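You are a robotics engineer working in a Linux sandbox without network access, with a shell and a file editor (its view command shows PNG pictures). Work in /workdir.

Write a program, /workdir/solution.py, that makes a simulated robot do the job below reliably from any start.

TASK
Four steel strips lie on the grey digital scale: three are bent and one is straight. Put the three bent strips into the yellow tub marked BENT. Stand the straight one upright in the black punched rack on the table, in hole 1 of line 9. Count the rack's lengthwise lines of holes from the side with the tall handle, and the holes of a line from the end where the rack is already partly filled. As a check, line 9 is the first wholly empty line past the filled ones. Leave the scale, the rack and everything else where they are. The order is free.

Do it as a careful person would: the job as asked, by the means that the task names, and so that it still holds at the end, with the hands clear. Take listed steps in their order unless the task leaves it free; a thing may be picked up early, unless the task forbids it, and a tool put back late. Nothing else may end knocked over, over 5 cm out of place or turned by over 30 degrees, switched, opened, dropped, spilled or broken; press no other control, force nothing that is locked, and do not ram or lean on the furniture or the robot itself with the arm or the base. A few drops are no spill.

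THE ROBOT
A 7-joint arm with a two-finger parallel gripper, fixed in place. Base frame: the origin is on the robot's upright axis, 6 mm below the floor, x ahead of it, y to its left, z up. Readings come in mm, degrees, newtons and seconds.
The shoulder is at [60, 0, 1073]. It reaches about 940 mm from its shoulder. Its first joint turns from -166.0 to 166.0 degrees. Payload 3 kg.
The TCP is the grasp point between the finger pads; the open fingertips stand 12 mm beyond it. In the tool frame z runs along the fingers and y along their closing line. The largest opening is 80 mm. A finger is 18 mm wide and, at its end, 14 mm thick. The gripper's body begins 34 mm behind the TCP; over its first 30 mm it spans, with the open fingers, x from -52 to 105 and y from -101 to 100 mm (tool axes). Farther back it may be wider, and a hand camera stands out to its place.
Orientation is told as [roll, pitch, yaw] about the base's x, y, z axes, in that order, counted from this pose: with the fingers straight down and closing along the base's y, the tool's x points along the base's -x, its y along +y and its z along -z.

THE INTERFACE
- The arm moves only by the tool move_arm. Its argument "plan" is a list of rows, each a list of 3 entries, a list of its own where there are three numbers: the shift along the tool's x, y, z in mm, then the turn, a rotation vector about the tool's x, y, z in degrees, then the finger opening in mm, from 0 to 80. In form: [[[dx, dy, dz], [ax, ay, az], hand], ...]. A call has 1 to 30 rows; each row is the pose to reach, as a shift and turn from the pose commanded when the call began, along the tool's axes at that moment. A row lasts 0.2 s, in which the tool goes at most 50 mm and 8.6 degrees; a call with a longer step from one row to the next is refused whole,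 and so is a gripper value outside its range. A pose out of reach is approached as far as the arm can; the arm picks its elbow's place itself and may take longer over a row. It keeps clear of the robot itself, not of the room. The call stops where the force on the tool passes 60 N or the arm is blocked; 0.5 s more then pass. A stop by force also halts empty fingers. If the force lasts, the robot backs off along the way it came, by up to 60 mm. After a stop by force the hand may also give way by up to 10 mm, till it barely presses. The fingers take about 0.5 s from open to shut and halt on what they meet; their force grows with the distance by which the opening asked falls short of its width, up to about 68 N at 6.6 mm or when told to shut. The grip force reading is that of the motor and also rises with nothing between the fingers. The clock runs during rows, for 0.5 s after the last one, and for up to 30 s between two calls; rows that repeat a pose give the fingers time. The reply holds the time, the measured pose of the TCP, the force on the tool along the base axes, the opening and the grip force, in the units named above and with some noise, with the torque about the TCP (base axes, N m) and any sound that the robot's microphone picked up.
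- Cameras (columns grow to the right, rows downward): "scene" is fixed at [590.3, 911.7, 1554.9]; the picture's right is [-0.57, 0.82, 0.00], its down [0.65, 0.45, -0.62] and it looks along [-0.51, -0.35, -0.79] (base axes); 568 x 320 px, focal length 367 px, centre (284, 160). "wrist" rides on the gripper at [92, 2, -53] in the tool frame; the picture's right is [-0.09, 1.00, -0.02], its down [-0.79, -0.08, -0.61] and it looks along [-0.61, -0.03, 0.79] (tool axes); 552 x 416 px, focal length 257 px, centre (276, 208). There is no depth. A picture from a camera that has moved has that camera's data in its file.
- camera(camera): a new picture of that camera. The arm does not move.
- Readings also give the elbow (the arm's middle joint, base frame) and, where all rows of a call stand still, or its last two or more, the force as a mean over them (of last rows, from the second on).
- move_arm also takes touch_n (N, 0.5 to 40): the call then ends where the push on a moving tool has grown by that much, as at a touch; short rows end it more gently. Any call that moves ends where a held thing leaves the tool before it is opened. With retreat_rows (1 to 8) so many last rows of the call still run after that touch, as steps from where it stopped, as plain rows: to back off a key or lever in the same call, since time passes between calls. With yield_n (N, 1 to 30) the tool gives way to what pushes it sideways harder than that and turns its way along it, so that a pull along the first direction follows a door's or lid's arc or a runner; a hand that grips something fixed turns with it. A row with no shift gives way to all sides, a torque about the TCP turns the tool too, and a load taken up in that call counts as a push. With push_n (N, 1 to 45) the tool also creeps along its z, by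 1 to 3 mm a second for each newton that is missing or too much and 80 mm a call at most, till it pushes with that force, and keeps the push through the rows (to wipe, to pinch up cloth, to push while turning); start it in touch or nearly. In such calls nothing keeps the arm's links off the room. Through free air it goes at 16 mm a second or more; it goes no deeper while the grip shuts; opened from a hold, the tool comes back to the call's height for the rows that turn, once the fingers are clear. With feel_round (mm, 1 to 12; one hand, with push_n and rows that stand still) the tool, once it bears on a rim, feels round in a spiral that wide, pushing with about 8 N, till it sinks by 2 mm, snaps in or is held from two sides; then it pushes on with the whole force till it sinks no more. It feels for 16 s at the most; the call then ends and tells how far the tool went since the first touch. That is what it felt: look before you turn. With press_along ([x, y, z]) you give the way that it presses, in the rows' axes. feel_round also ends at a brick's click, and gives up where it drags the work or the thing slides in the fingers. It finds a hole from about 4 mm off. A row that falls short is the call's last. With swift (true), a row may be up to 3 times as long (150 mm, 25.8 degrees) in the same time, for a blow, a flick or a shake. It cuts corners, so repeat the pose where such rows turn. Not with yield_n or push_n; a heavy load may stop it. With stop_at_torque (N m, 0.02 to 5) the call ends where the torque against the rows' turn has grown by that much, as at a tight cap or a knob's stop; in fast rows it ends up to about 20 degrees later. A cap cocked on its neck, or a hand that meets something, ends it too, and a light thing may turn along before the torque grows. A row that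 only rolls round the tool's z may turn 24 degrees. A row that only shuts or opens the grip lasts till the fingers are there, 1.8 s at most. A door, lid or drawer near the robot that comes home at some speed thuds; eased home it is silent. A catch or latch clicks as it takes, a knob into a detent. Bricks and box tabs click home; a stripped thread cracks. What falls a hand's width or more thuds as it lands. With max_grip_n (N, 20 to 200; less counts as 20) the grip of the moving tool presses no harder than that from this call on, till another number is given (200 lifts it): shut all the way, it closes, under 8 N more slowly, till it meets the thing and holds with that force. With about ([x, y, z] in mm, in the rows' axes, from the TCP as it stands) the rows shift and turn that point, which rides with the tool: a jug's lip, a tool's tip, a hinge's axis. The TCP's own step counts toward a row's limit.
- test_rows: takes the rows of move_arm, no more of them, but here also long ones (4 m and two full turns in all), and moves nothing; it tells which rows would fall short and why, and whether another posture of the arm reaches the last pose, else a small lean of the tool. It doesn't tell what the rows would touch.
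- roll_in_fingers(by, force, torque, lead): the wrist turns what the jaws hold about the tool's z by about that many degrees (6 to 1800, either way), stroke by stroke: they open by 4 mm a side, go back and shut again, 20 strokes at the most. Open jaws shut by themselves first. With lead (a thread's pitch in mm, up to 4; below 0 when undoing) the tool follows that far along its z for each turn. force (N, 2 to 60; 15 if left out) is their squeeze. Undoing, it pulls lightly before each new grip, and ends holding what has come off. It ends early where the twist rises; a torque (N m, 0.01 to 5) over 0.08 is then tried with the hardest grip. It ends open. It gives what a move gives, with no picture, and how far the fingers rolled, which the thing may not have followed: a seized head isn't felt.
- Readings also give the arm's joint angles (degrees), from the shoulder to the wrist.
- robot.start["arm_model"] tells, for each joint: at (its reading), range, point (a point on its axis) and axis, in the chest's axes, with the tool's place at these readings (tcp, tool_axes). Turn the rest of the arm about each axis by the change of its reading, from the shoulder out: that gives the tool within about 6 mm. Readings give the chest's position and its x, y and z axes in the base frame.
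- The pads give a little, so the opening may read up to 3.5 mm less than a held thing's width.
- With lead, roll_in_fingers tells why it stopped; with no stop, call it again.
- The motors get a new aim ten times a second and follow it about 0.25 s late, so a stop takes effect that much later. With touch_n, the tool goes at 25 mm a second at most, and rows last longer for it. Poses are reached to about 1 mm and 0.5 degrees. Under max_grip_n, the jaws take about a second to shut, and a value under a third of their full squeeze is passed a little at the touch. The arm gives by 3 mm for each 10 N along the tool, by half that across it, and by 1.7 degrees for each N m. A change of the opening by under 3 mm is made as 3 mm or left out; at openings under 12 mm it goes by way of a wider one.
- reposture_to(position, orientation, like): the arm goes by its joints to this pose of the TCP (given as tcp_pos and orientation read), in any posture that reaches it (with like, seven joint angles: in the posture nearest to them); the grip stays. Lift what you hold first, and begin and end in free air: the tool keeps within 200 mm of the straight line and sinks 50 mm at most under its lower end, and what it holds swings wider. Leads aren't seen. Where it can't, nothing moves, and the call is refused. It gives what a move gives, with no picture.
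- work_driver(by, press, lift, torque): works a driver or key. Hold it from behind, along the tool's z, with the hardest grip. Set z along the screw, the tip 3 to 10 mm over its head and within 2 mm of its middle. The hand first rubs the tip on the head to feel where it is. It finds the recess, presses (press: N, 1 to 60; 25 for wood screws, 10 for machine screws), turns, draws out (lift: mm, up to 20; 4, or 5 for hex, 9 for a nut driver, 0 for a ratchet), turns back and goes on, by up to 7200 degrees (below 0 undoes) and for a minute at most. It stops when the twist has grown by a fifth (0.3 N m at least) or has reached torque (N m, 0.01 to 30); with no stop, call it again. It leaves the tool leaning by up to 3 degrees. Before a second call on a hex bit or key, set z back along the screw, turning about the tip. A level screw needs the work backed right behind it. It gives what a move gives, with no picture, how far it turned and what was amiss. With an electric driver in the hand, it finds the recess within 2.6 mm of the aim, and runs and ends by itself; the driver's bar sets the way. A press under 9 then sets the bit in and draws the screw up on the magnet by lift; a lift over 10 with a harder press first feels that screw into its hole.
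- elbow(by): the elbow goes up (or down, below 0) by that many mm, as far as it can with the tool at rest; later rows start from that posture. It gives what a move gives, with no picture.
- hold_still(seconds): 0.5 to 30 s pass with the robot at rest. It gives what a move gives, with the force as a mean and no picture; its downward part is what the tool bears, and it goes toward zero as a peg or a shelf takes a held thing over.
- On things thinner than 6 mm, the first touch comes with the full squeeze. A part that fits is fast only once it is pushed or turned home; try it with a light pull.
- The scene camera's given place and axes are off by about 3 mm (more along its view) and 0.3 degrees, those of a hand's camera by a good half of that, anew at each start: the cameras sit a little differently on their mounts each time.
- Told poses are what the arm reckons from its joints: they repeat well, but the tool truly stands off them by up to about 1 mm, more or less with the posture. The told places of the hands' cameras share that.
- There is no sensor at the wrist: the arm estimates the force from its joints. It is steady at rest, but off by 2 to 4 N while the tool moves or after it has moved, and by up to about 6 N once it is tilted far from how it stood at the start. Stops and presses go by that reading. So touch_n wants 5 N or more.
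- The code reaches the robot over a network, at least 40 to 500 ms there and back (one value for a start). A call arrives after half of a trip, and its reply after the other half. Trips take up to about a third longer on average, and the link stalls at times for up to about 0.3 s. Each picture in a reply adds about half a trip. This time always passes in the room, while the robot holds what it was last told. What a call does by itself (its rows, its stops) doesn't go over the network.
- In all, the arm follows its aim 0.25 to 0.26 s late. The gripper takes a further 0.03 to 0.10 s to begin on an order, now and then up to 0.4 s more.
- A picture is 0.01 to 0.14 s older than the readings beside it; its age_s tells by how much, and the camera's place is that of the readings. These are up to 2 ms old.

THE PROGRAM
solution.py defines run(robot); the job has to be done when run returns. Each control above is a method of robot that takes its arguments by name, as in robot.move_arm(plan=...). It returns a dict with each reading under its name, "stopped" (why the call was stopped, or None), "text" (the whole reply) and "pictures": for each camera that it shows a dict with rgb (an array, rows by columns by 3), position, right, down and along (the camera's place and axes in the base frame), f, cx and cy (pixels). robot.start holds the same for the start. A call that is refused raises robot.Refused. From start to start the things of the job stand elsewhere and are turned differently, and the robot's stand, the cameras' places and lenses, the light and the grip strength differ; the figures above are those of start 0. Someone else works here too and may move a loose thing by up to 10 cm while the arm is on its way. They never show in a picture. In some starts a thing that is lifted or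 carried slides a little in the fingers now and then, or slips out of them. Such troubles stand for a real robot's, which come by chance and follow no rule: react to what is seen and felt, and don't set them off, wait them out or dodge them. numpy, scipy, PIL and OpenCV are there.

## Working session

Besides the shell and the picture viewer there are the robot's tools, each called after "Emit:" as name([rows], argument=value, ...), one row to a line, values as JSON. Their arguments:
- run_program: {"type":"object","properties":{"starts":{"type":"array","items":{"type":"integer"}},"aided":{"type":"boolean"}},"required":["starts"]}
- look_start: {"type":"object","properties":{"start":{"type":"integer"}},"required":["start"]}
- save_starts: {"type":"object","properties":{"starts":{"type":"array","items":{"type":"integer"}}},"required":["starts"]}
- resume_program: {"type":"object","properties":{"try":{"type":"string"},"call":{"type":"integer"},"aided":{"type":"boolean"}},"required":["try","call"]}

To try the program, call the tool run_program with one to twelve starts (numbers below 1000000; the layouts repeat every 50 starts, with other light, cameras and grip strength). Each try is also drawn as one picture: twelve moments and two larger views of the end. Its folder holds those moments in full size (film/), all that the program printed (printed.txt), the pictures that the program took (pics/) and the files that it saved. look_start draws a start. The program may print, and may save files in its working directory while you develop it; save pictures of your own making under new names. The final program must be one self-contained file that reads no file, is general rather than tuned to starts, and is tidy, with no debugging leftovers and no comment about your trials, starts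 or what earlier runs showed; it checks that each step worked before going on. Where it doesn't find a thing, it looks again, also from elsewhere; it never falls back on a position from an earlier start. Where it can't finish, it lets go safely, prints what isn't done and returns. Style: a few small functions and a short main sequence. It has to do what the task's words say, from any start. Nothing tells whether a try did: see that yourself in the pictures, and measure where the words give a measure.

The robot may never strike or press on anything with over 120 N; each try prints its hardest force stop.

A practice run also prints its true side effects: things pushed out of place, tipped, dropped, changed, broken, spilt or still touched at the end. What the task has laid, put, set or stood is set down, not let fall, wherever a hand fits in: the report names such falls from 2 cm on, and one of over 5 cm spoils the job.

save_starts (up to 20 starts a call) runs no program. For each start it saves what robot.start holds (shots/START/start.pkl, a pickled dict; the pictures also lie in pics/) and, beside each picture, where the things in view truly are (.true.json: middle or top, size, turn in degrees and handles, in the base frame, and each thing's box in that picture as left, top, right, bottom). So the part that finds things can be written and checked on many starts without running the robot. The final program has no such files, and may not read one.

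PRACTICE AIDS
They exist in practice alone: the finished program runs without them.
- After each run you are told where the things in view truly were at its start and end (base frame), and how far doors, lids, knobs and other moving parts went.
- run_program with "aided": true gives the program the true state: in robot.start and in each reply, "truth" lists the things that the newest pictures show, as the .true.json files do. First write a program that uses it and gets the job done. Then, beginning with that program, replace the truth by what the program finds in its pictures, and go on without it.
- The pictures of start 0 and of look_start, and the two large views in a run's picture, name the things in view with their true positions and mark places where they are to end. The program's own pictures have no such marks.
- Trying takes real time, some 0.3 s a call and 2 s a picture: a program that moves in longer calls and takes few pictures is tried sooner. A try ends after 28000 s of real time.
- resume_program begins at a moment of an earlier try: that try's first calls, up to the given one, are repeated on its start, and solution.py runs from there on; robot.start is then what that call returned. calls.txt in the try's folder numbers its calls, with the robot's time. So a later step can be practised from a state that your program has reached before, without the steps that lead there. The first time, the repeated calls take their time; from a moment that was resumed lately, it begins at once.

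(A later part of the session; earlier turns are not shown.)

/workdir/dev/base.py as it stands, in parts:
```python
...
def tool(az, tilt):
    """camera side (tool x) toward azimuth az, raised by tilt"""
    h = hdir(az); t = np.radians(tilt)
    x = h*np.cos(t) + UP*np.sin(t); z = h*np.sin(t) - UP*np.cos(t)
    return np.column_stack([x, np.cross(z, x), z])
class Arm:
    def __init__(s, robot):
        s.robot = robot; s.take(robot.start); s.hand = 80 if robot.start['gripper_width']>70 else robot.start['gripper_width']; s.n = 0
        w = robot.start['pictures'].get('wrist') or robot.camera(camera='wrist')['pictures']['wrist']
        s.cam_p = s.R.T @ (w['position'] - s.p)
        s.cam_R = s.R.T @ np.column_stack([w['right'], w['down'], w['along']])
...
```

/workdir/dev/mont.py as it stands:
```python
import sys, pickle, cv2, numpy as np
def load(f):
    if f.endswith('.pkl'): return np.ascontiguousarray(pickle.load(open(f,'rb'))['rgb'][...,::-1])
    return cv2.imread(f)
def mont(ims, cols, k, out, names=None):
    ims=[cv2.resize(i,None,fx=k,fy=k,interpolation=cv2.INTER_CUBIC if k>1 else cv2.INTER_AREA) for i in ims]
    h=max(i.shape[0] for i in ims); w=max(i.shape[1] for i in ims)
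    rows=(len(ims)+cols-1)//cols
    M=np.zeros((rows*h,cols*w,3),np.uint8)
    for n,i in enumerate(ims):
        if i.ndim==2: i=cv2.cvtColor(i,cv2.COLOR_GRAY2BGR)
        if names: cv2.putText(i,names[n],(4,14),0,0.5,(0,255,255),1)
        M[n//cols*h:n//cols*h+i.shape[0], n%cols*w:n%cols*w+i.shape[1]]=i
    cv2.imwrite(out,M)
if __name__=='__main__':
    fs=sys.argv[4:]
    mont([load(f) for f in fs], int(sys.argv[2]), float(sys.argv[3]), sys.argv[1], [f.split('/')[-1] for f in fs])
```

View /workdir/tmp/a.png

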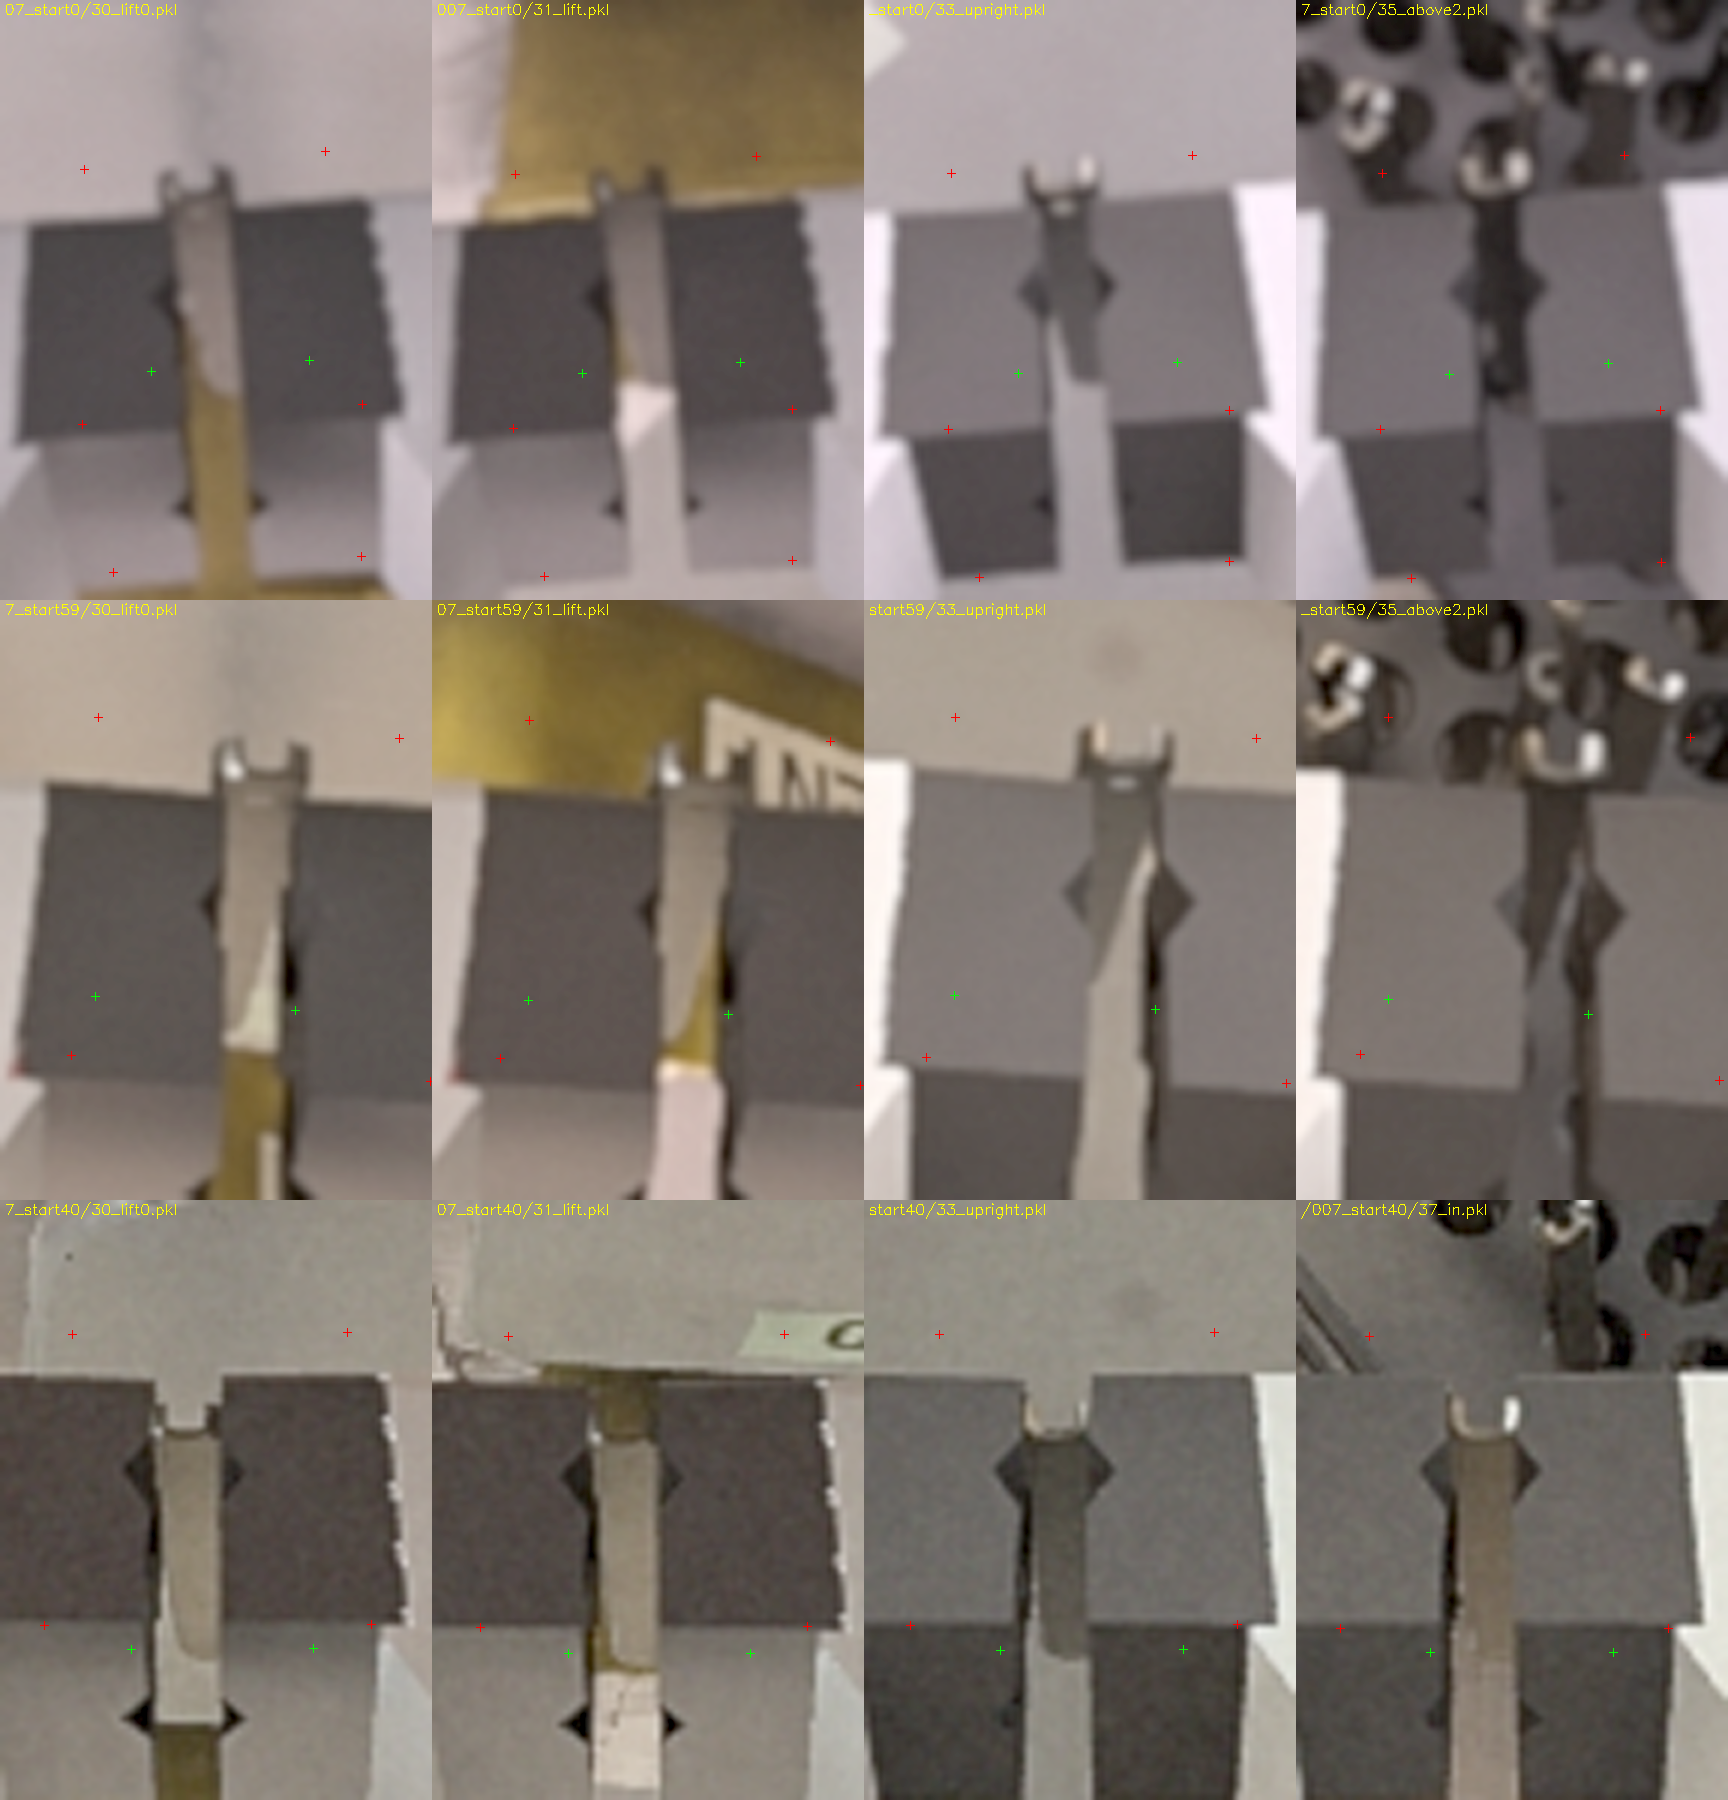

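View /workdir/tmp/b.png

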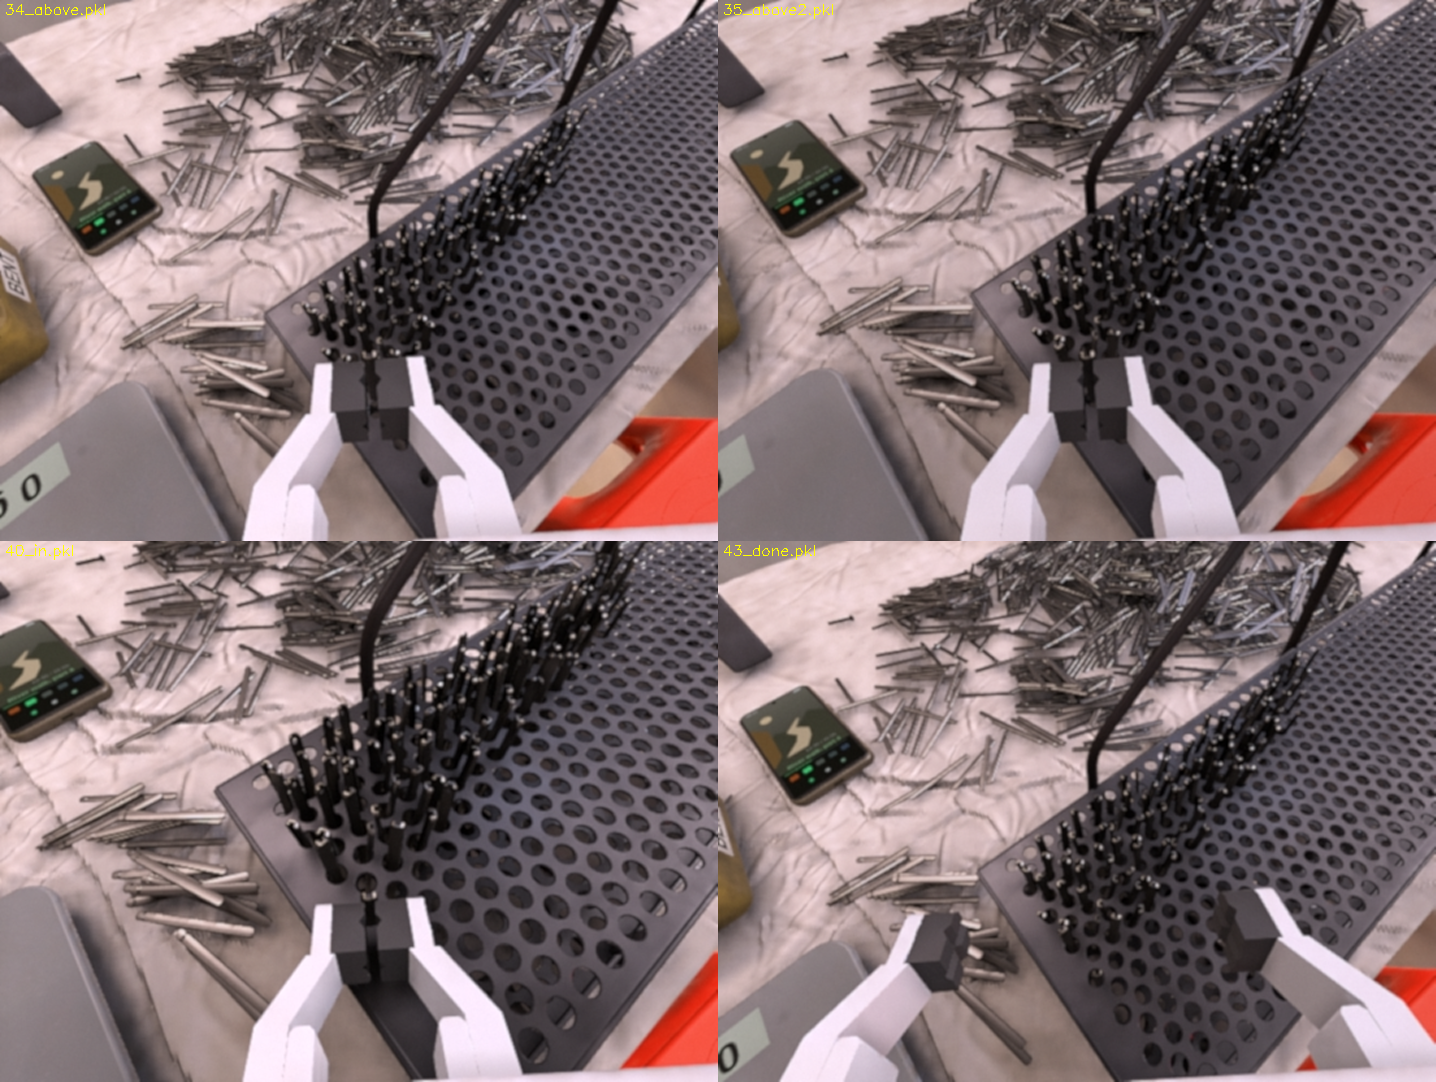

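```bash
cd /workdir && mkdir -p src && cat > src/a_head.py <<'EOF'
"""Sort the steel strips on the scale: the bent ones into the tub, the straight one into the rack.

Lengths are in mm and angles in degrees. Places and directions in the level plane are complex
numbers x + iy of the base frame, so that a product with a unit number is a turn.
"""
from collections import namedtuple
from itertools import product

import cv2
import numpy as np
from scipy import ndimage, optimize
from scipy.spatial.transform import Rotation

TABLE_HEIGHT = 750                      # of an ordinary table; only aims the first looks
SCALE_SIZE, SCALE_HEIGHT = 168 + 218j, 18
DISPLAY_AT, DISPLAY_SIZE, BUTTON_AT = 86j, 60 + 24j, -54.5 + 86j
TUB_SIZE, TUB_BASE, TUB_HEIGHT, TUB_FLOOR = 150 + 105j, 126 + 81j, 50, 4
RACK_HEIGHT, HOLE_DEPTH, HOLE_RADIUS = 50, 43, 3.9
HOLE_PITCH, LINE_PITCH, LINES, GOAL_LINE = 12.8, 9.7, 15, 9
LEG, STRIP_WIDTH = 32, 5                # a strip is two legs, in line or at an angle

Thing = namedtuple("Thing", "at way z")             # middle, direction of its x, height of its top
Rack = namedtuple("Rack", "at way z side")          # goal hole, way of the lines, top, handle side
Strip = namedtuple("Strip", "at legs z score")      # knee, directions of the legs, what it lies on


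class Trouble(Exception):
    """A step can't be done."""


# ---------------------------------------------------------------- plane geometry

def unit(degrees):
    return np.exp(1j * np.radians(degrees))


def angle(way):
    return np.degrees(np.angle(way))


def xyz(at, z):
    return np.stack(np.broadcast_arrays(np.real(at), np.imag(at), z), -1).astype(float)


def level(point):
    return point[..., 0] + 1j * point[..., 1]


def outline(size, radius, step):
    """Points round a rounded rectangle about the origin, and the normals there."""
    corners = [complex(sx * (size.real / 2 - radius), sy * (size.imag / 2 - radius))
               for sx, sy in ((1, 1), (-1, 1), (-1, -1), (1, -1))]
    path = np.concatenate([c + radius * unit(90 * k + np.linspace(0, 90, 10))
                           for k, c in enumerate(corners)] + [[corners[0] + radius]])
    length = np.r_[0, np.cumsum(abs(np.diff(path)))]
    points = np.interp(np.linspace(0, length[-1], round(length[-1] / step), endpoint=False), length, path)
    return points, unit(angle(np.roll(points, -1) - np.roll(points, 1)) - 90)


def outside(at, thing, size):
    """How far places lie outside a thing's rectangle; below 0 inside it."""
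    local = (at - thing.at) / thing.way
    return np.maximum(abs(local.real) - size.real / 2, abs(local.imag) - size.imag / 2)


def spine(strip):
    return np.concatenate([strip.at + leg * np.linspace(0, LEG, 17) for leg in strip.legs])


def is_bent(strip):
    return abs(angle(-strip.legs[0] / strip.legs[1])) > 12


def climb(score, steps):
    """The change of a few numbers, of about these steps, at which score is highest."""
    simplex = np.vstack([np.zeros(len(steps)), np.diag(steps)])
    best = optimize.minimize(lambda x: -score(x), simplex[0], method="Nelder-Mead",
                             options=dict(initial_simplex=simplex, xatol=0.03, fatol=1e-3))
    return best.x, -best.fun


EOF
cat > src/b_pics.py <<'EOF'
# ---------------------------------------------------------------- pictures

class View:
    """A picture with its camera; mount is the hand camera's shift and turn off its told place."""

    def __init__(self, picture, tool=np.eye(3), mount=np.zeros(6)):
        self.picture, self.tool, self.mount = picture, tool, mount
        self.rgb = np.ascontiguousarray(picture["rgb"], np.uint8)
        self.clear = np.ones(self.rgb.shape[:2], np.uint8)

    @property
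    def eye(self):
        return self.picture["position"] + self.tool @ self.mount[:3]

    def pixels(self, points):
        p = self.picture
        turn = Rotation.from_rotvec(self.tool @ self.mount[3:], degrees=True).as_matrix()
        rays = (points - self.eye) @ (turn @ np.column_stack([p["right"], p["down"], p["along"]]))
        return p["f"] * rays[..., :2] / np.maximum(rays[..., 2:], 10) + [p["cx"] - 0.5, p["cy"] - 0.5]

    def silhouette(self, points):
        hull = cv2.convexHull(np.round(self.pixels(points) * 8).astype(np.int32))
        return cv2.fillConvexPoly(np.zeros_like(self.clear), hull, 1, shift=3)

    def hide_fingers(self, tcp, opening):
        for side in (-1, 1):
            corners = [(x, side * (opening / 2 + y), z) for x in (-13, 13)
                       for y, z in ((-3, 13), (17, 13), (-3, -10), (5, -45), (32, -20), (32, -45))]
            self.clear[self.silhouette(tcp + np.array(corners) @ self.tool.T) > 0] = 0

    def rescale(self, at, z, size):
        """Place and height of a thing that seems size times too large when taken to be at z."""
        return level(self.eye) + (at - level(self.eye)) / size, self.eye[2] + (z - self.eye[2]) / size


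class Grid:
    """A level square of cells onto which pictures are laid flat."""

    def __init__(self, middle, z, half, step):
        ticks = np.arange(-half, half, step)
        self.at, self.z, self.step = middle + ticks + 1j * ticks[:, None], z, step

    def lay(self, view):
        """The picture on the cells, and which cells it shows."""
        pixels = view.pixels(xyz(self.at, self.z)).astype(np.float32)
        seen = cv2.erode(cv2.remap(view.clear, pixels, None, cv2.INTER_NEAREST), np.ones((5, 5)))
        return cv2.remap(view.rgb, pixels, None, cv2.INTER_CUBIC, borderMode=cv2.BORDER_REPLICATE), seen

    def read(self, field, at):
        cell = (at - self.at[0, 0]) / self.step
        return ndimage.map_coordinates(field, [cell.imag, cell.real], order=1)

    def fit(self, field, points, normals):
        """How well an edge field bears out an outline, from -1 to 1."""
        return np.mean((self.read(field, points) / normals ** 2).real)

    def sweep(self, field, points, normals):
        """The same as fit, with the outline's origin on each cell in turn."""
        cells = points / self.step
        reach = int(max(abs(cells.real).max(), abs(cells.imag).max())) + 1
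        ticks = np.arange(-reach, reach + 1)[:, None]
        rows, columns = (np.maximum(0, 1 - abs(ticks - part)) for part in (cells.imag, cells.real))
        kernel = (rows * normals ** 2) @ columns.T / len(points)
        return sum(cv2.filter2D(np.float32(part(field)), -1, np.float32(part(kernel)),
                                borderType=cv2.BORDER_CONSTANT) for part in (np.real, np.imag))


def shade(image):
    return np.log(np.float32(image) + 20)


def edges(image, faint):
    """For each cell a number up to 1 in size: the square of the normal of the edge there."""
    down, across = np.gradient(cv2.GaussianBlur(image, (0, 0), 0.7), axis=(0, 1))
    slope = np.atleast_3d(across + 1j * down)
    return np.mean(slope ** 2, -1) / (np.mean(abs(slope) ** 2, -1) + faint ** 2)


EOF
cat > src/c_find.py <<'EOF'
# ---------------------------------------------------------------- finding the scale and the tub

def find_scale(view, near, z, reach):
    """The scale, known by its outline, its display and its plain top; None if it isn't seen."""
    grid = Grid(near, z, reach, 2.5)
    image, seen = grid.lay(view)
    field = edges(shade(image), 0.02) * seen
    (rim, rim_normals), (display, display_normals) = outline(SCALE_SIZE, 18, 2), outline(DISPLAY_SIZE, 1, 1)
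    points, normals = np.r_[rim, display + DISPLAY_AT], np.r_[rim_normals, display_normals]
    rough = cv2.blur(abs(field), (45, 45))
    ways = unit(np.arange(0, 360, 4))
    scores = np.array([grid.sweep(field, points * way, normals * way) - 0.5 * rough for way in ways])
    k, row, column = np.unravel_index(scores.argmax(), scores.shape)

    def pose(x):
        return grid.at[row, column] + complex(x[0], x[1]), ways[k] * unit(x[2]), 1 + x[3] / 100

    def score(x):
        at, way, size = pose(x)
        return grid.fit(field, at + points * way * size, normals * way) - (x[3] / 25) ** 2

    best, value = climb(score, [2, 2, 2, 2])
    at, way, size = pose(best)
    at, z = view.rescale(at, z, size)
    DBG('scale', value, rough[row, column], np.max(scores.max(0) * (abs(grid.at - grid.at[row, column]) > 60)))
    return Thing(at, way, z) if value - 0.5 * rough[row, column] > 0.35 else None


def yellow(view):
    """From -1 to 1 for each pixel, with the colour cast taken out by the brightest ones."""
    rgb = cv2.GaussianBlur(np.float32(view.rgb), (0, 0), 1) + 3
    light = rgb[(rgb.max(-1) < 250) & (view.clear > 0)]
    light = light[light.min(-1) >= np.percentile(light.min(-1), 85)]
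    red, green, blue = np.moveaxis(np.log(rgb / np.median(light, 0)), -1, 0)
    return np.clip(np.minimum(green - blue - 0.22, 0.8 * (green - blue) - abs(red - green)) * 10, -1, 1) * view.clear


def find_tub(view, near, table, reach):
    """The tub, by the yellow patch that its shape covers; None if it isn't seen."""
    colour = np.float32(yellow(view))
    grid = Grid(near, table + TUB_HEIGHT / 2, reach, 5)
    flat = cv2.remap(colour, view.pixels(xyz(grid.at, grid.z)).astype(np.float32), None, cv2.INTER_LINEAR)
    first = grid.at.flat[cv2.GaussianBlur(np.maximum(flat, 0), (0, 0), 7).argmax()]
    rim, base = outline(TUB_SIZE, 16, 6)[0], outline(TUB_BASE, 12, 6)[0]

    def cover(x, way):
        at, way = first + complex(x[0], x[1]), way * unit(x[2])
        return view.silhouette(np.r_[xyz(at + rim * way, table + TUB_HEIGHT), xyz(at + base * way, table)])

    fits = [(*climb(lambda x: np.sum(colour * cover(x, way)) / 1000, [15, 15, 15]), way)
            for way in unit([0, 45, 90, 135])]
    best, _, way = max(fits, key=lambda fit: fit[1])
    inside = cover(best, way) * view.clear
    around = (cv2.dilate(inside, np.ones((15, 15))) - inside) * view.clear
    DBG('tub', inside.sum(), colour[inside > 0].mean(), colour[around > 0].mean())
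    if inside.sum() < 800 or colour[inside > 0].mean() < 0.3 or colour[around > 0].mean() > -0.4:
        return None
    return Thing(first + complex(best[0], best[1]), way * unit(best[2]), table + TUB_HEIGHT)


EOF
cat > dev/t.py <<'EOF'
import sys, glob, pickle, json, time
sys.path.insert(0,'/workdir/dev')
from mont import mont
LOG=[]
def DBG(*a): LOG.append([round(float(x),2) if not isinstance(x,str) else x for x in a])
for f in sorted(glob.glob('/workdir/src/*.py')): exec(compile(open(f).read(),f,'exec'))
np.set_printoptions(suppress=True,linewidth=200)
def L(f): return pickle.load(open(f,'rb'))
TRUTH={}
for s in (0,4,9,18,27,37,40,47):
    TRUTH[s]=json.load(open(f'/workdir/shots/{s}/pics/000_scene.true.json'))['things']
def true(s,name):
    return [Thing(complex(*t.get('centre',t.get('top'))[:2]),unit(t['yaw']),t['foot_top_z'][1] if 'foot_top_z' in t else t['top'][2]+43) for t in TRUTH[s%50] if t['name']==name]
def V(f,mount=None):
    p=L(f); v=View(p,p['R'],np.zeros(6) if mount is None else mount); v.hide_fingers(p['tcp'],p['width']); return v
def pop():
    x=list(LOG); LOG.clear(); return x
def err(a,b,sym=360):
    return None if a is None else (np.round(a.at-b.at,1), round((float(angle(a.way/b.way))+sym/2)%sym-sym/2,1), round(float(a.z-b.z),1))
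EOF
cat > tmp/t1.py <<'EOF'
exec(open('dev/t.py').read())
ims=[]
for s in sorted(int(d.split('/')[1]) for d in glob.glob('shots/*')):
    v=View(L(f'shots/{s}/start.pkl')['pictures']['scene']); p=v.picture
    near=level(p['position']+p['along']*(768-p['position'][2])/p['along'][2])
    t=time.time(); sc=find_scale(v,near,768,500); t1=time.time()
    tub=find_tub(v,true(s,'digital scale')[0].at,true(s,'reject tub')[0].z-50,450)
    print(s,*(err(sc,true(s,'digital scale')[0]) or [None]),'|',*(err(tub,true(s,'reject tub')[0],180) or [None]),pop(),round(t1-t,1),round(time.time()-t1,1))
    ims.append(np.uint8(127+127*yellow(v)))
for s in (0,40,59):
  for n in ('00','06','07','12','13','24'):
    v=V(glob.glob(f'runs/007_start{s}/{n}_*')[0])
    sc=find_scale(v,true(s,'digital scale')[0].at+20,768,250) if n<'10' else None
    tub=find_tub(v,true(s,'digital scale')[0].at,true(s,'reject tub')[0].z-50,450)
    print(s,n,*(err(sc,true(s,'digital scale')[0]) or [None]),'|',*(err(tub,true(s,'reject tub')[0],180) or [None]),pop())
    ims.append(np.uint8(127+127*yellow(v)))
mont(ims,6,0.5,'tmp/a.png')
EOF
python3 tmp/t1.py
```

```text
0 (1.4+3.3j) -179.4 3.0 | (-3.6-4.5j) 1.2 0.0 [['scale', 0.75, 0.22, 0.21], ['tub', 2481.0, 0.92, -0.73]] 1.3 0.1
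4 (-6.9-1j) 179.6 6.0 | (-12.9-2.6j) -0.4 0.0 [['scale', 0.73, 0.26, 0.24], ['tub', 2395.0, 1.0, -0.79]] 1.1 0.1
9 (3.1+3.6j) -179.8 -5.9 | (-1.3+0.2j) -0.7 0.0 [['scale', 0.76, 0.22, 0.38], ['tub', 2094.0, 0.95, -0.93]] 1.2 0.1
18 (2.1+6.9j) 179.5 -3.7 | (-2.7+7.8j) -0.5 0.0 [['scale', 0.79, 0.26, 0.23], ['tub', 2425.0, 0.94, -0.91]] 1.2 0.1
27 (8.5-5j) -179.8 -10.2 | (1.3-1.1j) -1.5 0.0 [['scale', 0.79, 0.27, 0.21], ['tub', 4423.0, 0.95, -0.85]] 1.2 0.1
37 (7-1.1j) -179.0 -2.7 | (7.8-1j) -1.5 0.0 [['scale', 0.79, 0.07, 0.35], ['tub', 2697.0, 0.99, -0.81]] 1.1 0.1
40 (-0.4+1.3j) 179.8 3.1 | (-2.9+2.8j) -0.7 0.0 [['scale', 0.78, 0.06, 0.29], ['tub', 2359.0, 0.98, -0.76]] 1.2 0.1
47 (3.2-0j) 179.4 1.6 | (1.8-2.4j) -0.3 0.0 [['scale', 0.76, 0.18, 0.34], ['tub', 2788.0, 0.86, -0.73]] 1.1 0.1
50 (2.7+2j) -179.6 -1.8 | (-1+0.6j) 0.1 0.0 [['scale', 0.8, 0.16, 0.4], ['tub', 3830.0, 0.89, -0.86]] 1.2 0.1
54 (9.6+2.1j) 179.8 -9.9 | (1.9+0.9j) -0.1 0.0 [['scale', 0.8, 0.23, 0.37], ['tub', 2284.0, 0.82, -0.9]] 1.1 0.1
59 (-0.6-5j) -179.3 2.8 | (-2.6-5.4j) -2.6 0.0 [['scale', 0.76, 0.19, 0.42], ['tub', 4785.0, 1.0, -0.62]] 1.2 0.1
68 (-3.3-0.3j) -179.2 -3.5 | (-1.6-2j) -0.1 0.0 [['scale', 0.81, 0.28, 0.23], ['tub', 2744.0, 0.9, -0.66]] 1.1 0.1
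77 (5.2-9.2j) -179.5 -8.8 | (-1.8-6.2j) -1.0 0.0 [['scale', 0.8, 0.3, 0.42], ['tub', 4335.0, 1.0, -0.73]] 1.2 0.1
100 (2.8+4j) -179.6 5.3 | (-12.1-5.9j) 2.9 0.0 [['scale', 0.77, 0.16, 0.25], ['tub', 2317.0, 0.9, -0.42]] 1.1 0.1
0 00 (-1+0.5j) 179.5 -0.2 | (-3.3-1.2j) 1.2 0.0 [['scale', 0.46, 0.12, 0.19], ['tub', 11242.0, 0.96, -0.53]]
0 06 (0.5+0.9j) -180.0 0.5 | (3.6-29.1j) 88.4 0.0 [['scale', 0.64, 0.15, 0.23], ['tub', 6542.0, 0.89, -0.87]]
0 07 (-0.4+1.6j) -179.5 0.8 | (-2.4-0.9j) 0.6 0.0 [['scale', 0.57, 0.35, 0.26], ['tub', 7785.0, 0.99, -0.53]]
0 12 None | None [['tub', 33968.0, 0.89, -0.03]]
0 13 None | None [['tub', 29484.0, 0.84, 0.05]]
0 24 None | None [['tub', 73105.0, 0.91, 0.4]]
40 00 (-1.5-2.1j) 178.9 1.3 | (-3.2+0.6j) 1.0 0.0 [['scale', 0.58, 0.15, 0.2], ['tub', 11592.0, 0.92, -0.51]]
40 06 (-0.5-0.6j) 179.2 -2.0 | (4.2-2j) -0.6 0.0 [['scale', 0.72, 0.12, 0.28], ['tub', 18170.0, 0.78, -0.59]]
40 07 (-2.4+0.9j) 179.7 -2.6 | (1.5-0.3j) 1.6 0.0 [['scale', 0.68, 0.37, 0.25], ['tub', 12854.0, 0.84, -0.45]]
40 12 None | None [['tub', 40604.0, 0.96, -0.3]]
40 13 None | None [['tub', 35468.0, 0.96, -0.33]]
40 24 None | None [['tub', 83514.0, 0.94, 0.24]]
59 00 (-2.2-0.1j) 179.7 1.7 | None [['scale', 0.64, 0.21, 0.22], ['tub', 12029.0, 0.91, -0.37]]
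59 06 (-0.3+2j) -179.9 -0.9 | (1.8+27.4j) -19.6 0.0 [['scale', 0.7, 0.2, 0.3], ['tub', 8888.0, 0.71, -0.57]]
59 07 (-2.4-0.3j) 179.5 0.2 | None [['scale', 0.61, 0.4, 0.27], ['tub', 13552.0, 0.79, -0.39]]
59 12 None | None [['tub', 48781.0, 0.99, -0.14]]
59 13 None | None [['tub', 41729.0, 0.99, 0.01]]
59 24 None | None [['tub', 82576.0, 0.98, -0.32]]
```

View /workdir/tmp/a.png

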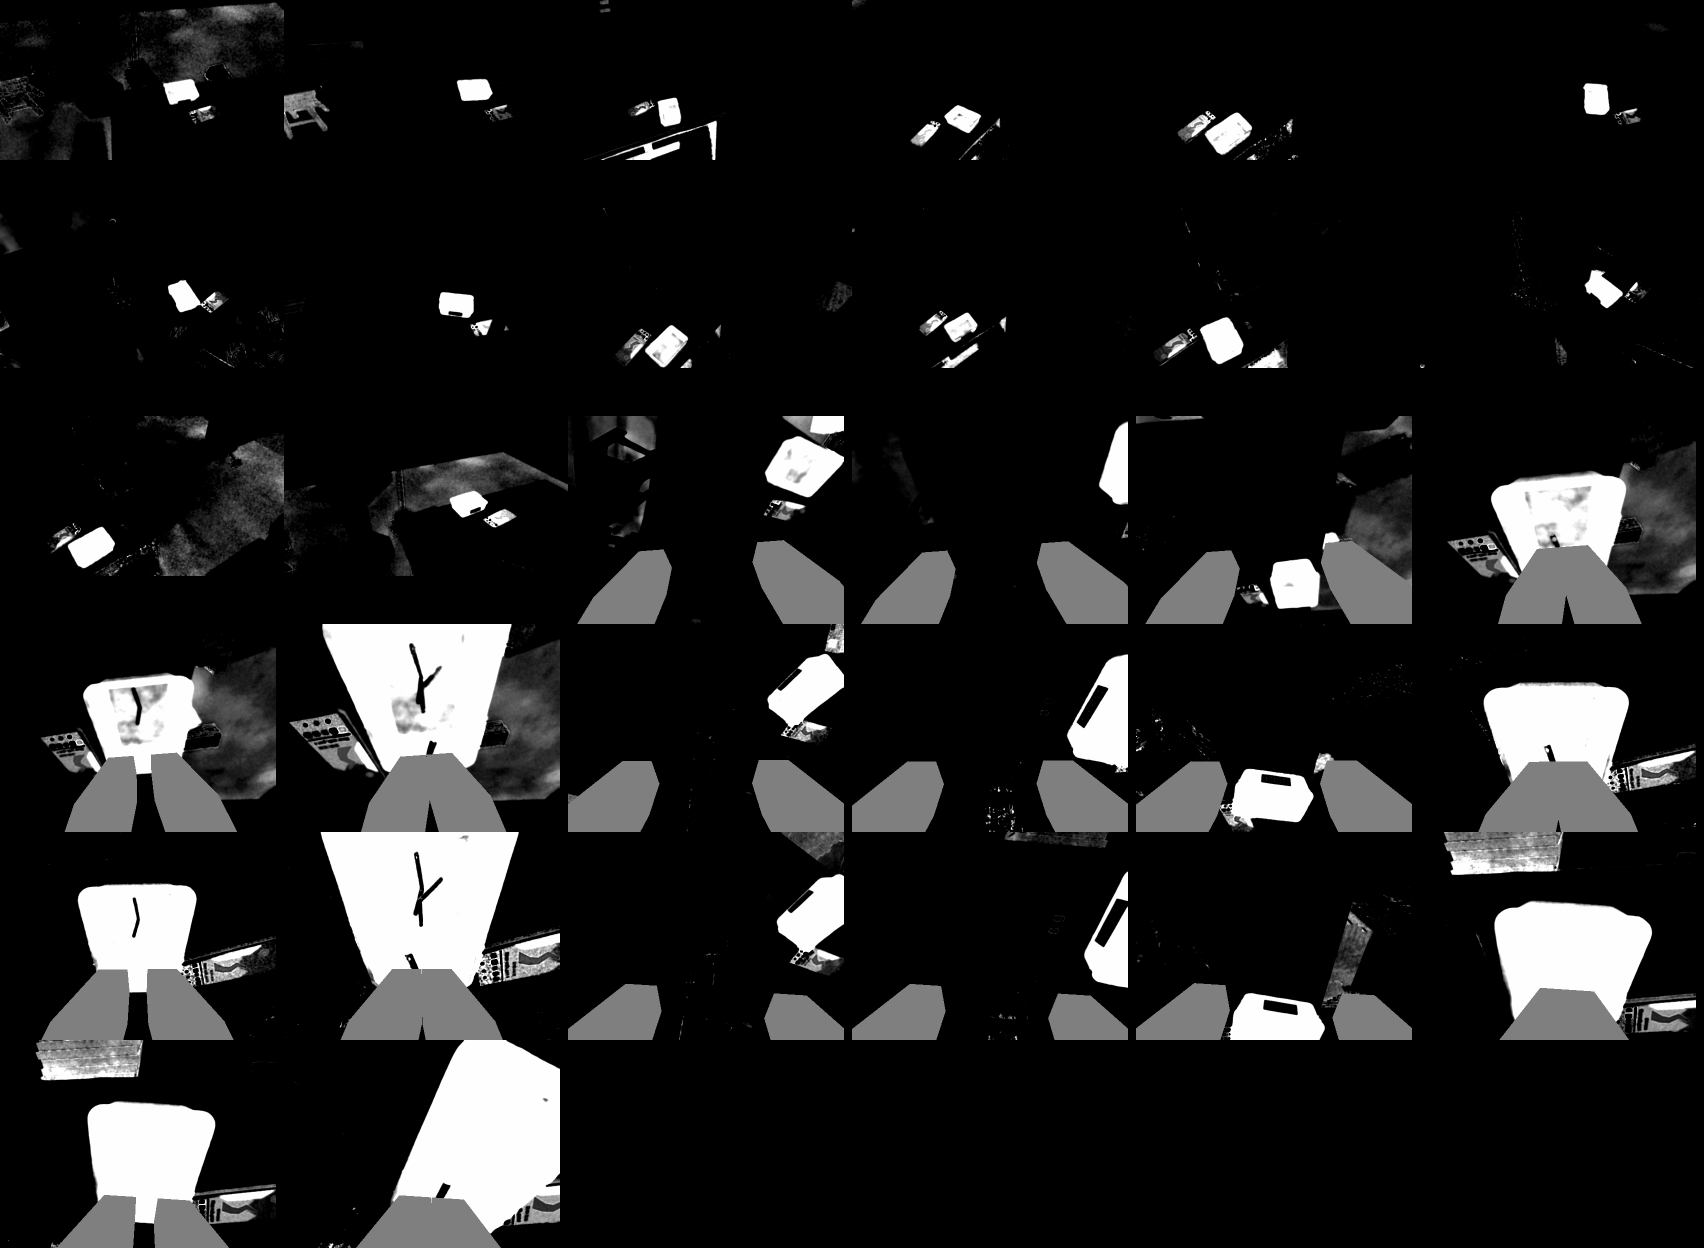

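```bash
cd /workdir && cat > src/d_rack.py <<'EOF'
# ---------------------------------------------------------------- finding the rack

def hole_offsets(line, number):
    """Places of holes from the goal hole, in pitches: along the lines, and toward the handle."""
    return number - 1 + (line - GOAL_LINE) % 2 / 2 + 1j * (GOAL_LINE - line)


def fit_pattern(spots):
    """One hole, the step along a line and the step to the next line, from scattered holes."""
    middle = spots[np.argmax((abs(spots - spots[:, None]) < 35).sum(1))]
    close = spots[np.argsort(abs(spots - middle))[:60]] - middle

    def order(guess):
        local = close / guess
        along, across = local.real / HOLE_PITCH, local.imag / LINE_PITCH
        return [np.exp(2j * np.pi * wave).mean() for wave in (along - across / 2, across, along + across / 2)]

    guesses = np.outer(np.arange(0.92, 1.09, 0.02), unit(np.arange(0, 180, 1.5))).ravel()
    guess = max(guesses, key=lambda g: np.sum(np.abs(order(g))))
    slant, across, _ = np.angle(order(guess)) / (2 * np.pi)
    pattern = guess * np.array([0, HOLE_PITCH, 1j * LINE_PITCH])
    pattern[0] = middle + (slant + across / 2) * pattern[1] + across * pattern[2]
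    terms = np.array([(1, i + j % 2 / 2, j) for i, j in product(range(-20, 21), repeat=2)])
    for reach in (50, 90, 150):
        misses = abs(spots[:, None] - terms @ pattern)
        good = (misses.min(1) < 1.5) & (abs(spots - middle) < reach)
        if good.sum() >= 12:
            pattern = np.linalg.lstsq(terms[misses.argmin(1)][good], spots[good], rcond=None)[0]
    return pattern


def find_rack(view, near, z, reach):
    """The rack, with the offsets and pixels of its empty holes; None if its filled end isn't seen."""
    grid = Grid(near, z, reach, 0.5)
    image, seen = grid.lay(view)
    ring = unit(np.arange(0, 360, 6))
    roundness = grid.sweep(edges(shade(image).mean(-1), 0.015) * seen, HOLE_RADIUS * ring, ring)
    spots = grid.at[(roundness == ndimage.maximum_filter(roundness, 13)) & (roundness > 0.4)]
    if len(spots) < 30:
        return None
    origin, along, across = fit_pattern(spots)

    line, number = np.mgrid[-1:LINES + 3, -1:8].reshape(2, -1)
    punched = (line >= 1) & (line <= LINES) & (number >= 1)
    weights = np.where(punched, np.where((line >= GOAL_LINE) | (line == 1), 1, 0), -1)
    offsets = hole_offsets(line, number)
    goals = hole_offsets(*np.mgrid[-12:30, -24:25].reshape(2, -1))
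    goals = origin + goals.real * along + goals.imag * across
    turns = list(product((1, -1), repeat=2))
    scores = np.array([(np.clip(grid.read(roundness, goals[:, None] + end * along * offsets.real
                                          + side * across * offsets.imag), 0, 0.5) - 0.2) @ weights
                       for end, side in turns])
    turn, k = np.unravel_index(scores.argmax(), scores.shape)
    goal, along, across = goals[k], turns[turn][0] * along, turns[turn][1] * across

    offsets = hole_offsets(*np.mgrid[GOAL_LINE:LINES + 1, 1:11].reshape(2, -1))
    misses = abs((goal + along * offsets.real + across * offsets.imag)[:, None] - spots)
    found = misses.min(1) < 1
    DBG('rack', len(spots), found.sum(), found[offsets.real < 2].sum(), *np.sort(scores.ravel())[::-1][:3])
    if found.sum() < 25 or found[offsets.real < 2].sum() < 6:
        return None
    pixels = view.pixels(xyz(spots[misses.argmin(1)][found], z))
    goal, z = view.rescale(goal, z, np.sqrt(abs(along * across) / (HOLE_PITCH * LINE_PITCH)))
    return Rack(goal, along / abs(along), z, np.sign((across / along).imag)), offsets[found], pixels


def adjust(rack, sightings):
    """The rack and the hand camera's mount that agree best with the holes of several views."""
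    def model(x):
        return rack._replace(at=rack.at + complex(x[6], x[7]), z=rack.z + x[8], way=rack.way * unit(x[9]))

    def misses(x):
        now, parts = model(x), [x[:3] / 0.6, x[3:6] / 0.06, x[10:] / 0.3]
        for view, offsets, pixels in sightings:
            holes = now.at + now.way * (offsets.real * HOLE_PITCH * (1 + x[10] / 100)
                                        + 1j * now.side * offsets.imag * LINE_PITCH * (1 + x[11] / 100))
            parts.append((View(view.picture, view.tool, x[:6]).pixels(xyz(holes, now.z)) - pixels).ravel() / 3)
        return np.concatenate(parts)

    best = optimize.least_squares(misses, np.zeros(12))
    DBG('adjust', *best.x[10:])
    return model(best.x), best.x[:6], 3 * np.std(best.fun[8:])


EOF
cat > tmp/t2.py <<'EOF'
exec(open('dev/t.py').read())
MOUNT={}
for d,s,ns in (('006',50,'00 01 10 12 14'),('007',0,'00 01 02 03 04 43'),('007',40,'00 01 02 03 04 40'),('007',59,'00 01 02 03 04 40')):
  H=true(s,'next free hole in row nine')[0]; S=[]
  for n in ns.split():
    v=V(glob.glob(f'runs/{d}_start{s}/{n}_*')[0]); t=time.time()
    r=find_rack(v,true(s,'digital scale')[0].at,H.z+4,340) if n=='00' else find_rack(v,H.at,H.z+4,150)
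    print(s,n,*(err(r[0],H)+(r[0].side,) if r else [None]),pop(),round(time.time()-t,1))
    if r and n!='00': S.append((v,r[1],r[2])); R=r[0]
  for SS in (S,[S[0],S[1],S[-1]],[S[0],S[-1]]):
    r,m,e=adjust(R,SS); print('   ',*err(r,H),m.round(2),round(e,2),pop())
    MOUNT.setdefault(s,m)
pickle.dump(MOUNT,open('tmp/mount.pkl','wb'))
EOF
python3 tmp/t2.py
```

```text
50 00 (-3.1+0.2j) 0.5 5.2 1.0 [['rack', 444.0, 59.0, 13.0, 26.81, 23.79, 21.08]] 0.5
50 01 (1.1+1j) 0.3 4.3 1.0 [['rack', 95.0, 45.0, 14.0, 25.9, 24.78, 24.19]] 0.1
50 10 (-1.5-3.3j) 0.5 3.0 1.0 [['rack', 203.0, 68.0, 14.0, 26.5, 22.6, 21.53]] 0.1
50 12 (1.2-3.1j) 0.4 2.8 1.0 [['rack', 188.0, 49.0, 14.0, 22.83, 22.23, 21.41]] 0.1
50 14 (-10.4+12.8j) 0.5 2.7 1.0 [['rack', 115.0, 39.0, 14.0, 20.44, 20.4, 20.03]] 0.1
    (-11-1.3j) 0.3 11.0 [ 4.2  -8.59 -6.34  0.24 -0.   -0.03] 4.96 [['adjust', -0.09, -0.75]]
    (-11.7+0.7j) 0.1 13.4 [ 5.04 -7.83 -7.91  0.22  0.01 -0.12] 3.2 [['adjust', -0.33, -0.42]]
    (-6.6+9.5j) 0.2 12.5 [ 6.3  -0.06 -6.38  0.07  0.09 -0.39] 3.84 [['adjust', -0.07, -0.27]]
0 00 None [['rack', 397.0, 7.0, 1.0, 10.82, 10.79, 10.7]] 0.3
0 01 (-0.5-0.5j) 0.5 1.6 1.0 [['rack', 238.0, 65.0, 13.0, 27.3, 24.01, 22.1]] 0.1
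0 02 (0.2-0.2j) 0.5 0.9 1.0 [['rack', 232.0, 70.0, 14.0, 25.39, 23.15, 21.8]] 0.1
0 03 (0.1+0.2j) 0.5 1.6 1.0 [['rack', 225.0, 70.0, 14.0, 24.41, 22.55, 21.08]] 0.1
0 04 (0.7+0.4j) 0.4 3.5 1.0 [['rack', 217.0, 70.0, 14.0, 25.75, 23.35, 21.94]] 0.1
0 43 (162.7+114.7j) -179.4 0.7 1.0 [['rack', 185.0, 53.0, 11.0, 21.46, 20.29, 20.18]] 0.1
    (20.4+24.5j) 3.0 21.4 [ -4.57 -22.52 -35.71  -1.53  -0.76  -0.54] 26.76 [['adjust', -6.93, -5.15]]
    (29.7+28.7j) 7.2 5.1 [ -2.41 -21.54 -37.12  -1.23  -0.81  -0.23] 34.43 [['adjust', -7.89, -5.19]]
    (667.5+517.4j) 151.4 -887.5 [-6.57  5.81 -6.38 -1.5  -2.07 -0.48] 27.86 [['adjust', -0.03, -0.11]]
40 00 (-0.3-0.1j) 0.3 -1.9 1.0 [['rack', 483.0, 69.0, 14.0, 27.59, 23.3, 21.29]] 0.3
40 01 (0.3-0.3j) 0.2 -1.6 1.0 [['rack', 214.0, 68.0, 14.0, 27.75, 24.56, 22.44]] 0.1
40 02 (-0.6+1.2j) -0.0 -1.7 1.0 [['rack', 218.0, 70.0, 14.0, 24.54, 23.38, 22.22]] 0.1
40 03 (-0.2-1.4j) 0.3 -1.6 1.0 [['rack', 161.0, 56.0, 13.0, 27.68, 25.17, 23.15]] 0.1
40 04 (0.7-0.1j) 0.3 -2.0 1.0 [['rack', 72.0, 47.0, 14.0, 24.02, 23.19, 22.87]] 0.1
40 40 (135.8+163.3j) -179.6 -1.8 -1.0 [['rack', 168.0, 49.0, 7.0, 21.3, 20.67, 20.55]] 0.1
    (68.8-18.7j) 5.0 20.5 [  8.45 -16.91 -51.15  -1.41  -0.56   0.67] 41.23 [['adjust', -4.19, -32.56]]
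    (72.9-10j) 6.2 11.4 [  2.25 -21.16 -45.16  -1.01  -0.8    0.89] 44.79 [['adjust', -4.69, -22.31]]
    (297.4+237.8j) 161.4 -262.2 [-24.36   2.31 -17.83  -0.55  -2.88   0.44] 33.42 [['adjust', -3.56, 2.02]]
59 00 (-0.9+1.2j) 0.1 1.7 1.0 [['rack', 412.0, 66.0, 13.0, 27.8, 23.82, 21.67]] 0.4
59 01 (-0.3+1.6j) 0.1 1.2 1.0 [['rack', 215.0, 66.0, 13.0, 27.22, 23.79, 23.71]] 0.1
59 02 (-0.8+0.1j) -0.0 1.0 1.0 [['rack', 208.0, 70.0, 14.0, 25.29, 22.96, 22.95]] 0.1
59 03 (-0.2+1.4j) 0.1 1.0 1.0 [['rack', 180.0, 70.0, 14.0, 25.92, 23.44, 22.92]] 0.1
59 04 (-0.6+1.5j) 0.1 1.2 1.0 [['rack', 176.0, 70.0, 14.0, 26.05, 23.19, 22.83]] 0.1
59 40 (120.8+158j) -179.9 -0.9 -1.0 [['rack', 160.0, 47.0, 10.0, 21.15, 21.01, 20.93]] 0.1
    (70.8-2.7j) 2.8 8.7 [  6.72 -24.26 -48.51  -1.35  -0.63   0.71] 41.32 [['adjust', -1.42, -37.51]]
    (53.7+84.4j) -116.4 -8.9 [ 12.77 -15.53 -38.13   0.41  -1.55   2.63] 52.71 [['adjust', -32.69, -1.86]]
    (315.5+282.6j) 162.4 -324.5 [-19.49   2.38 -14.51  -0.55  -2.66   0.44] 37.04 [['adjust', -3.14, 2.28]]
```

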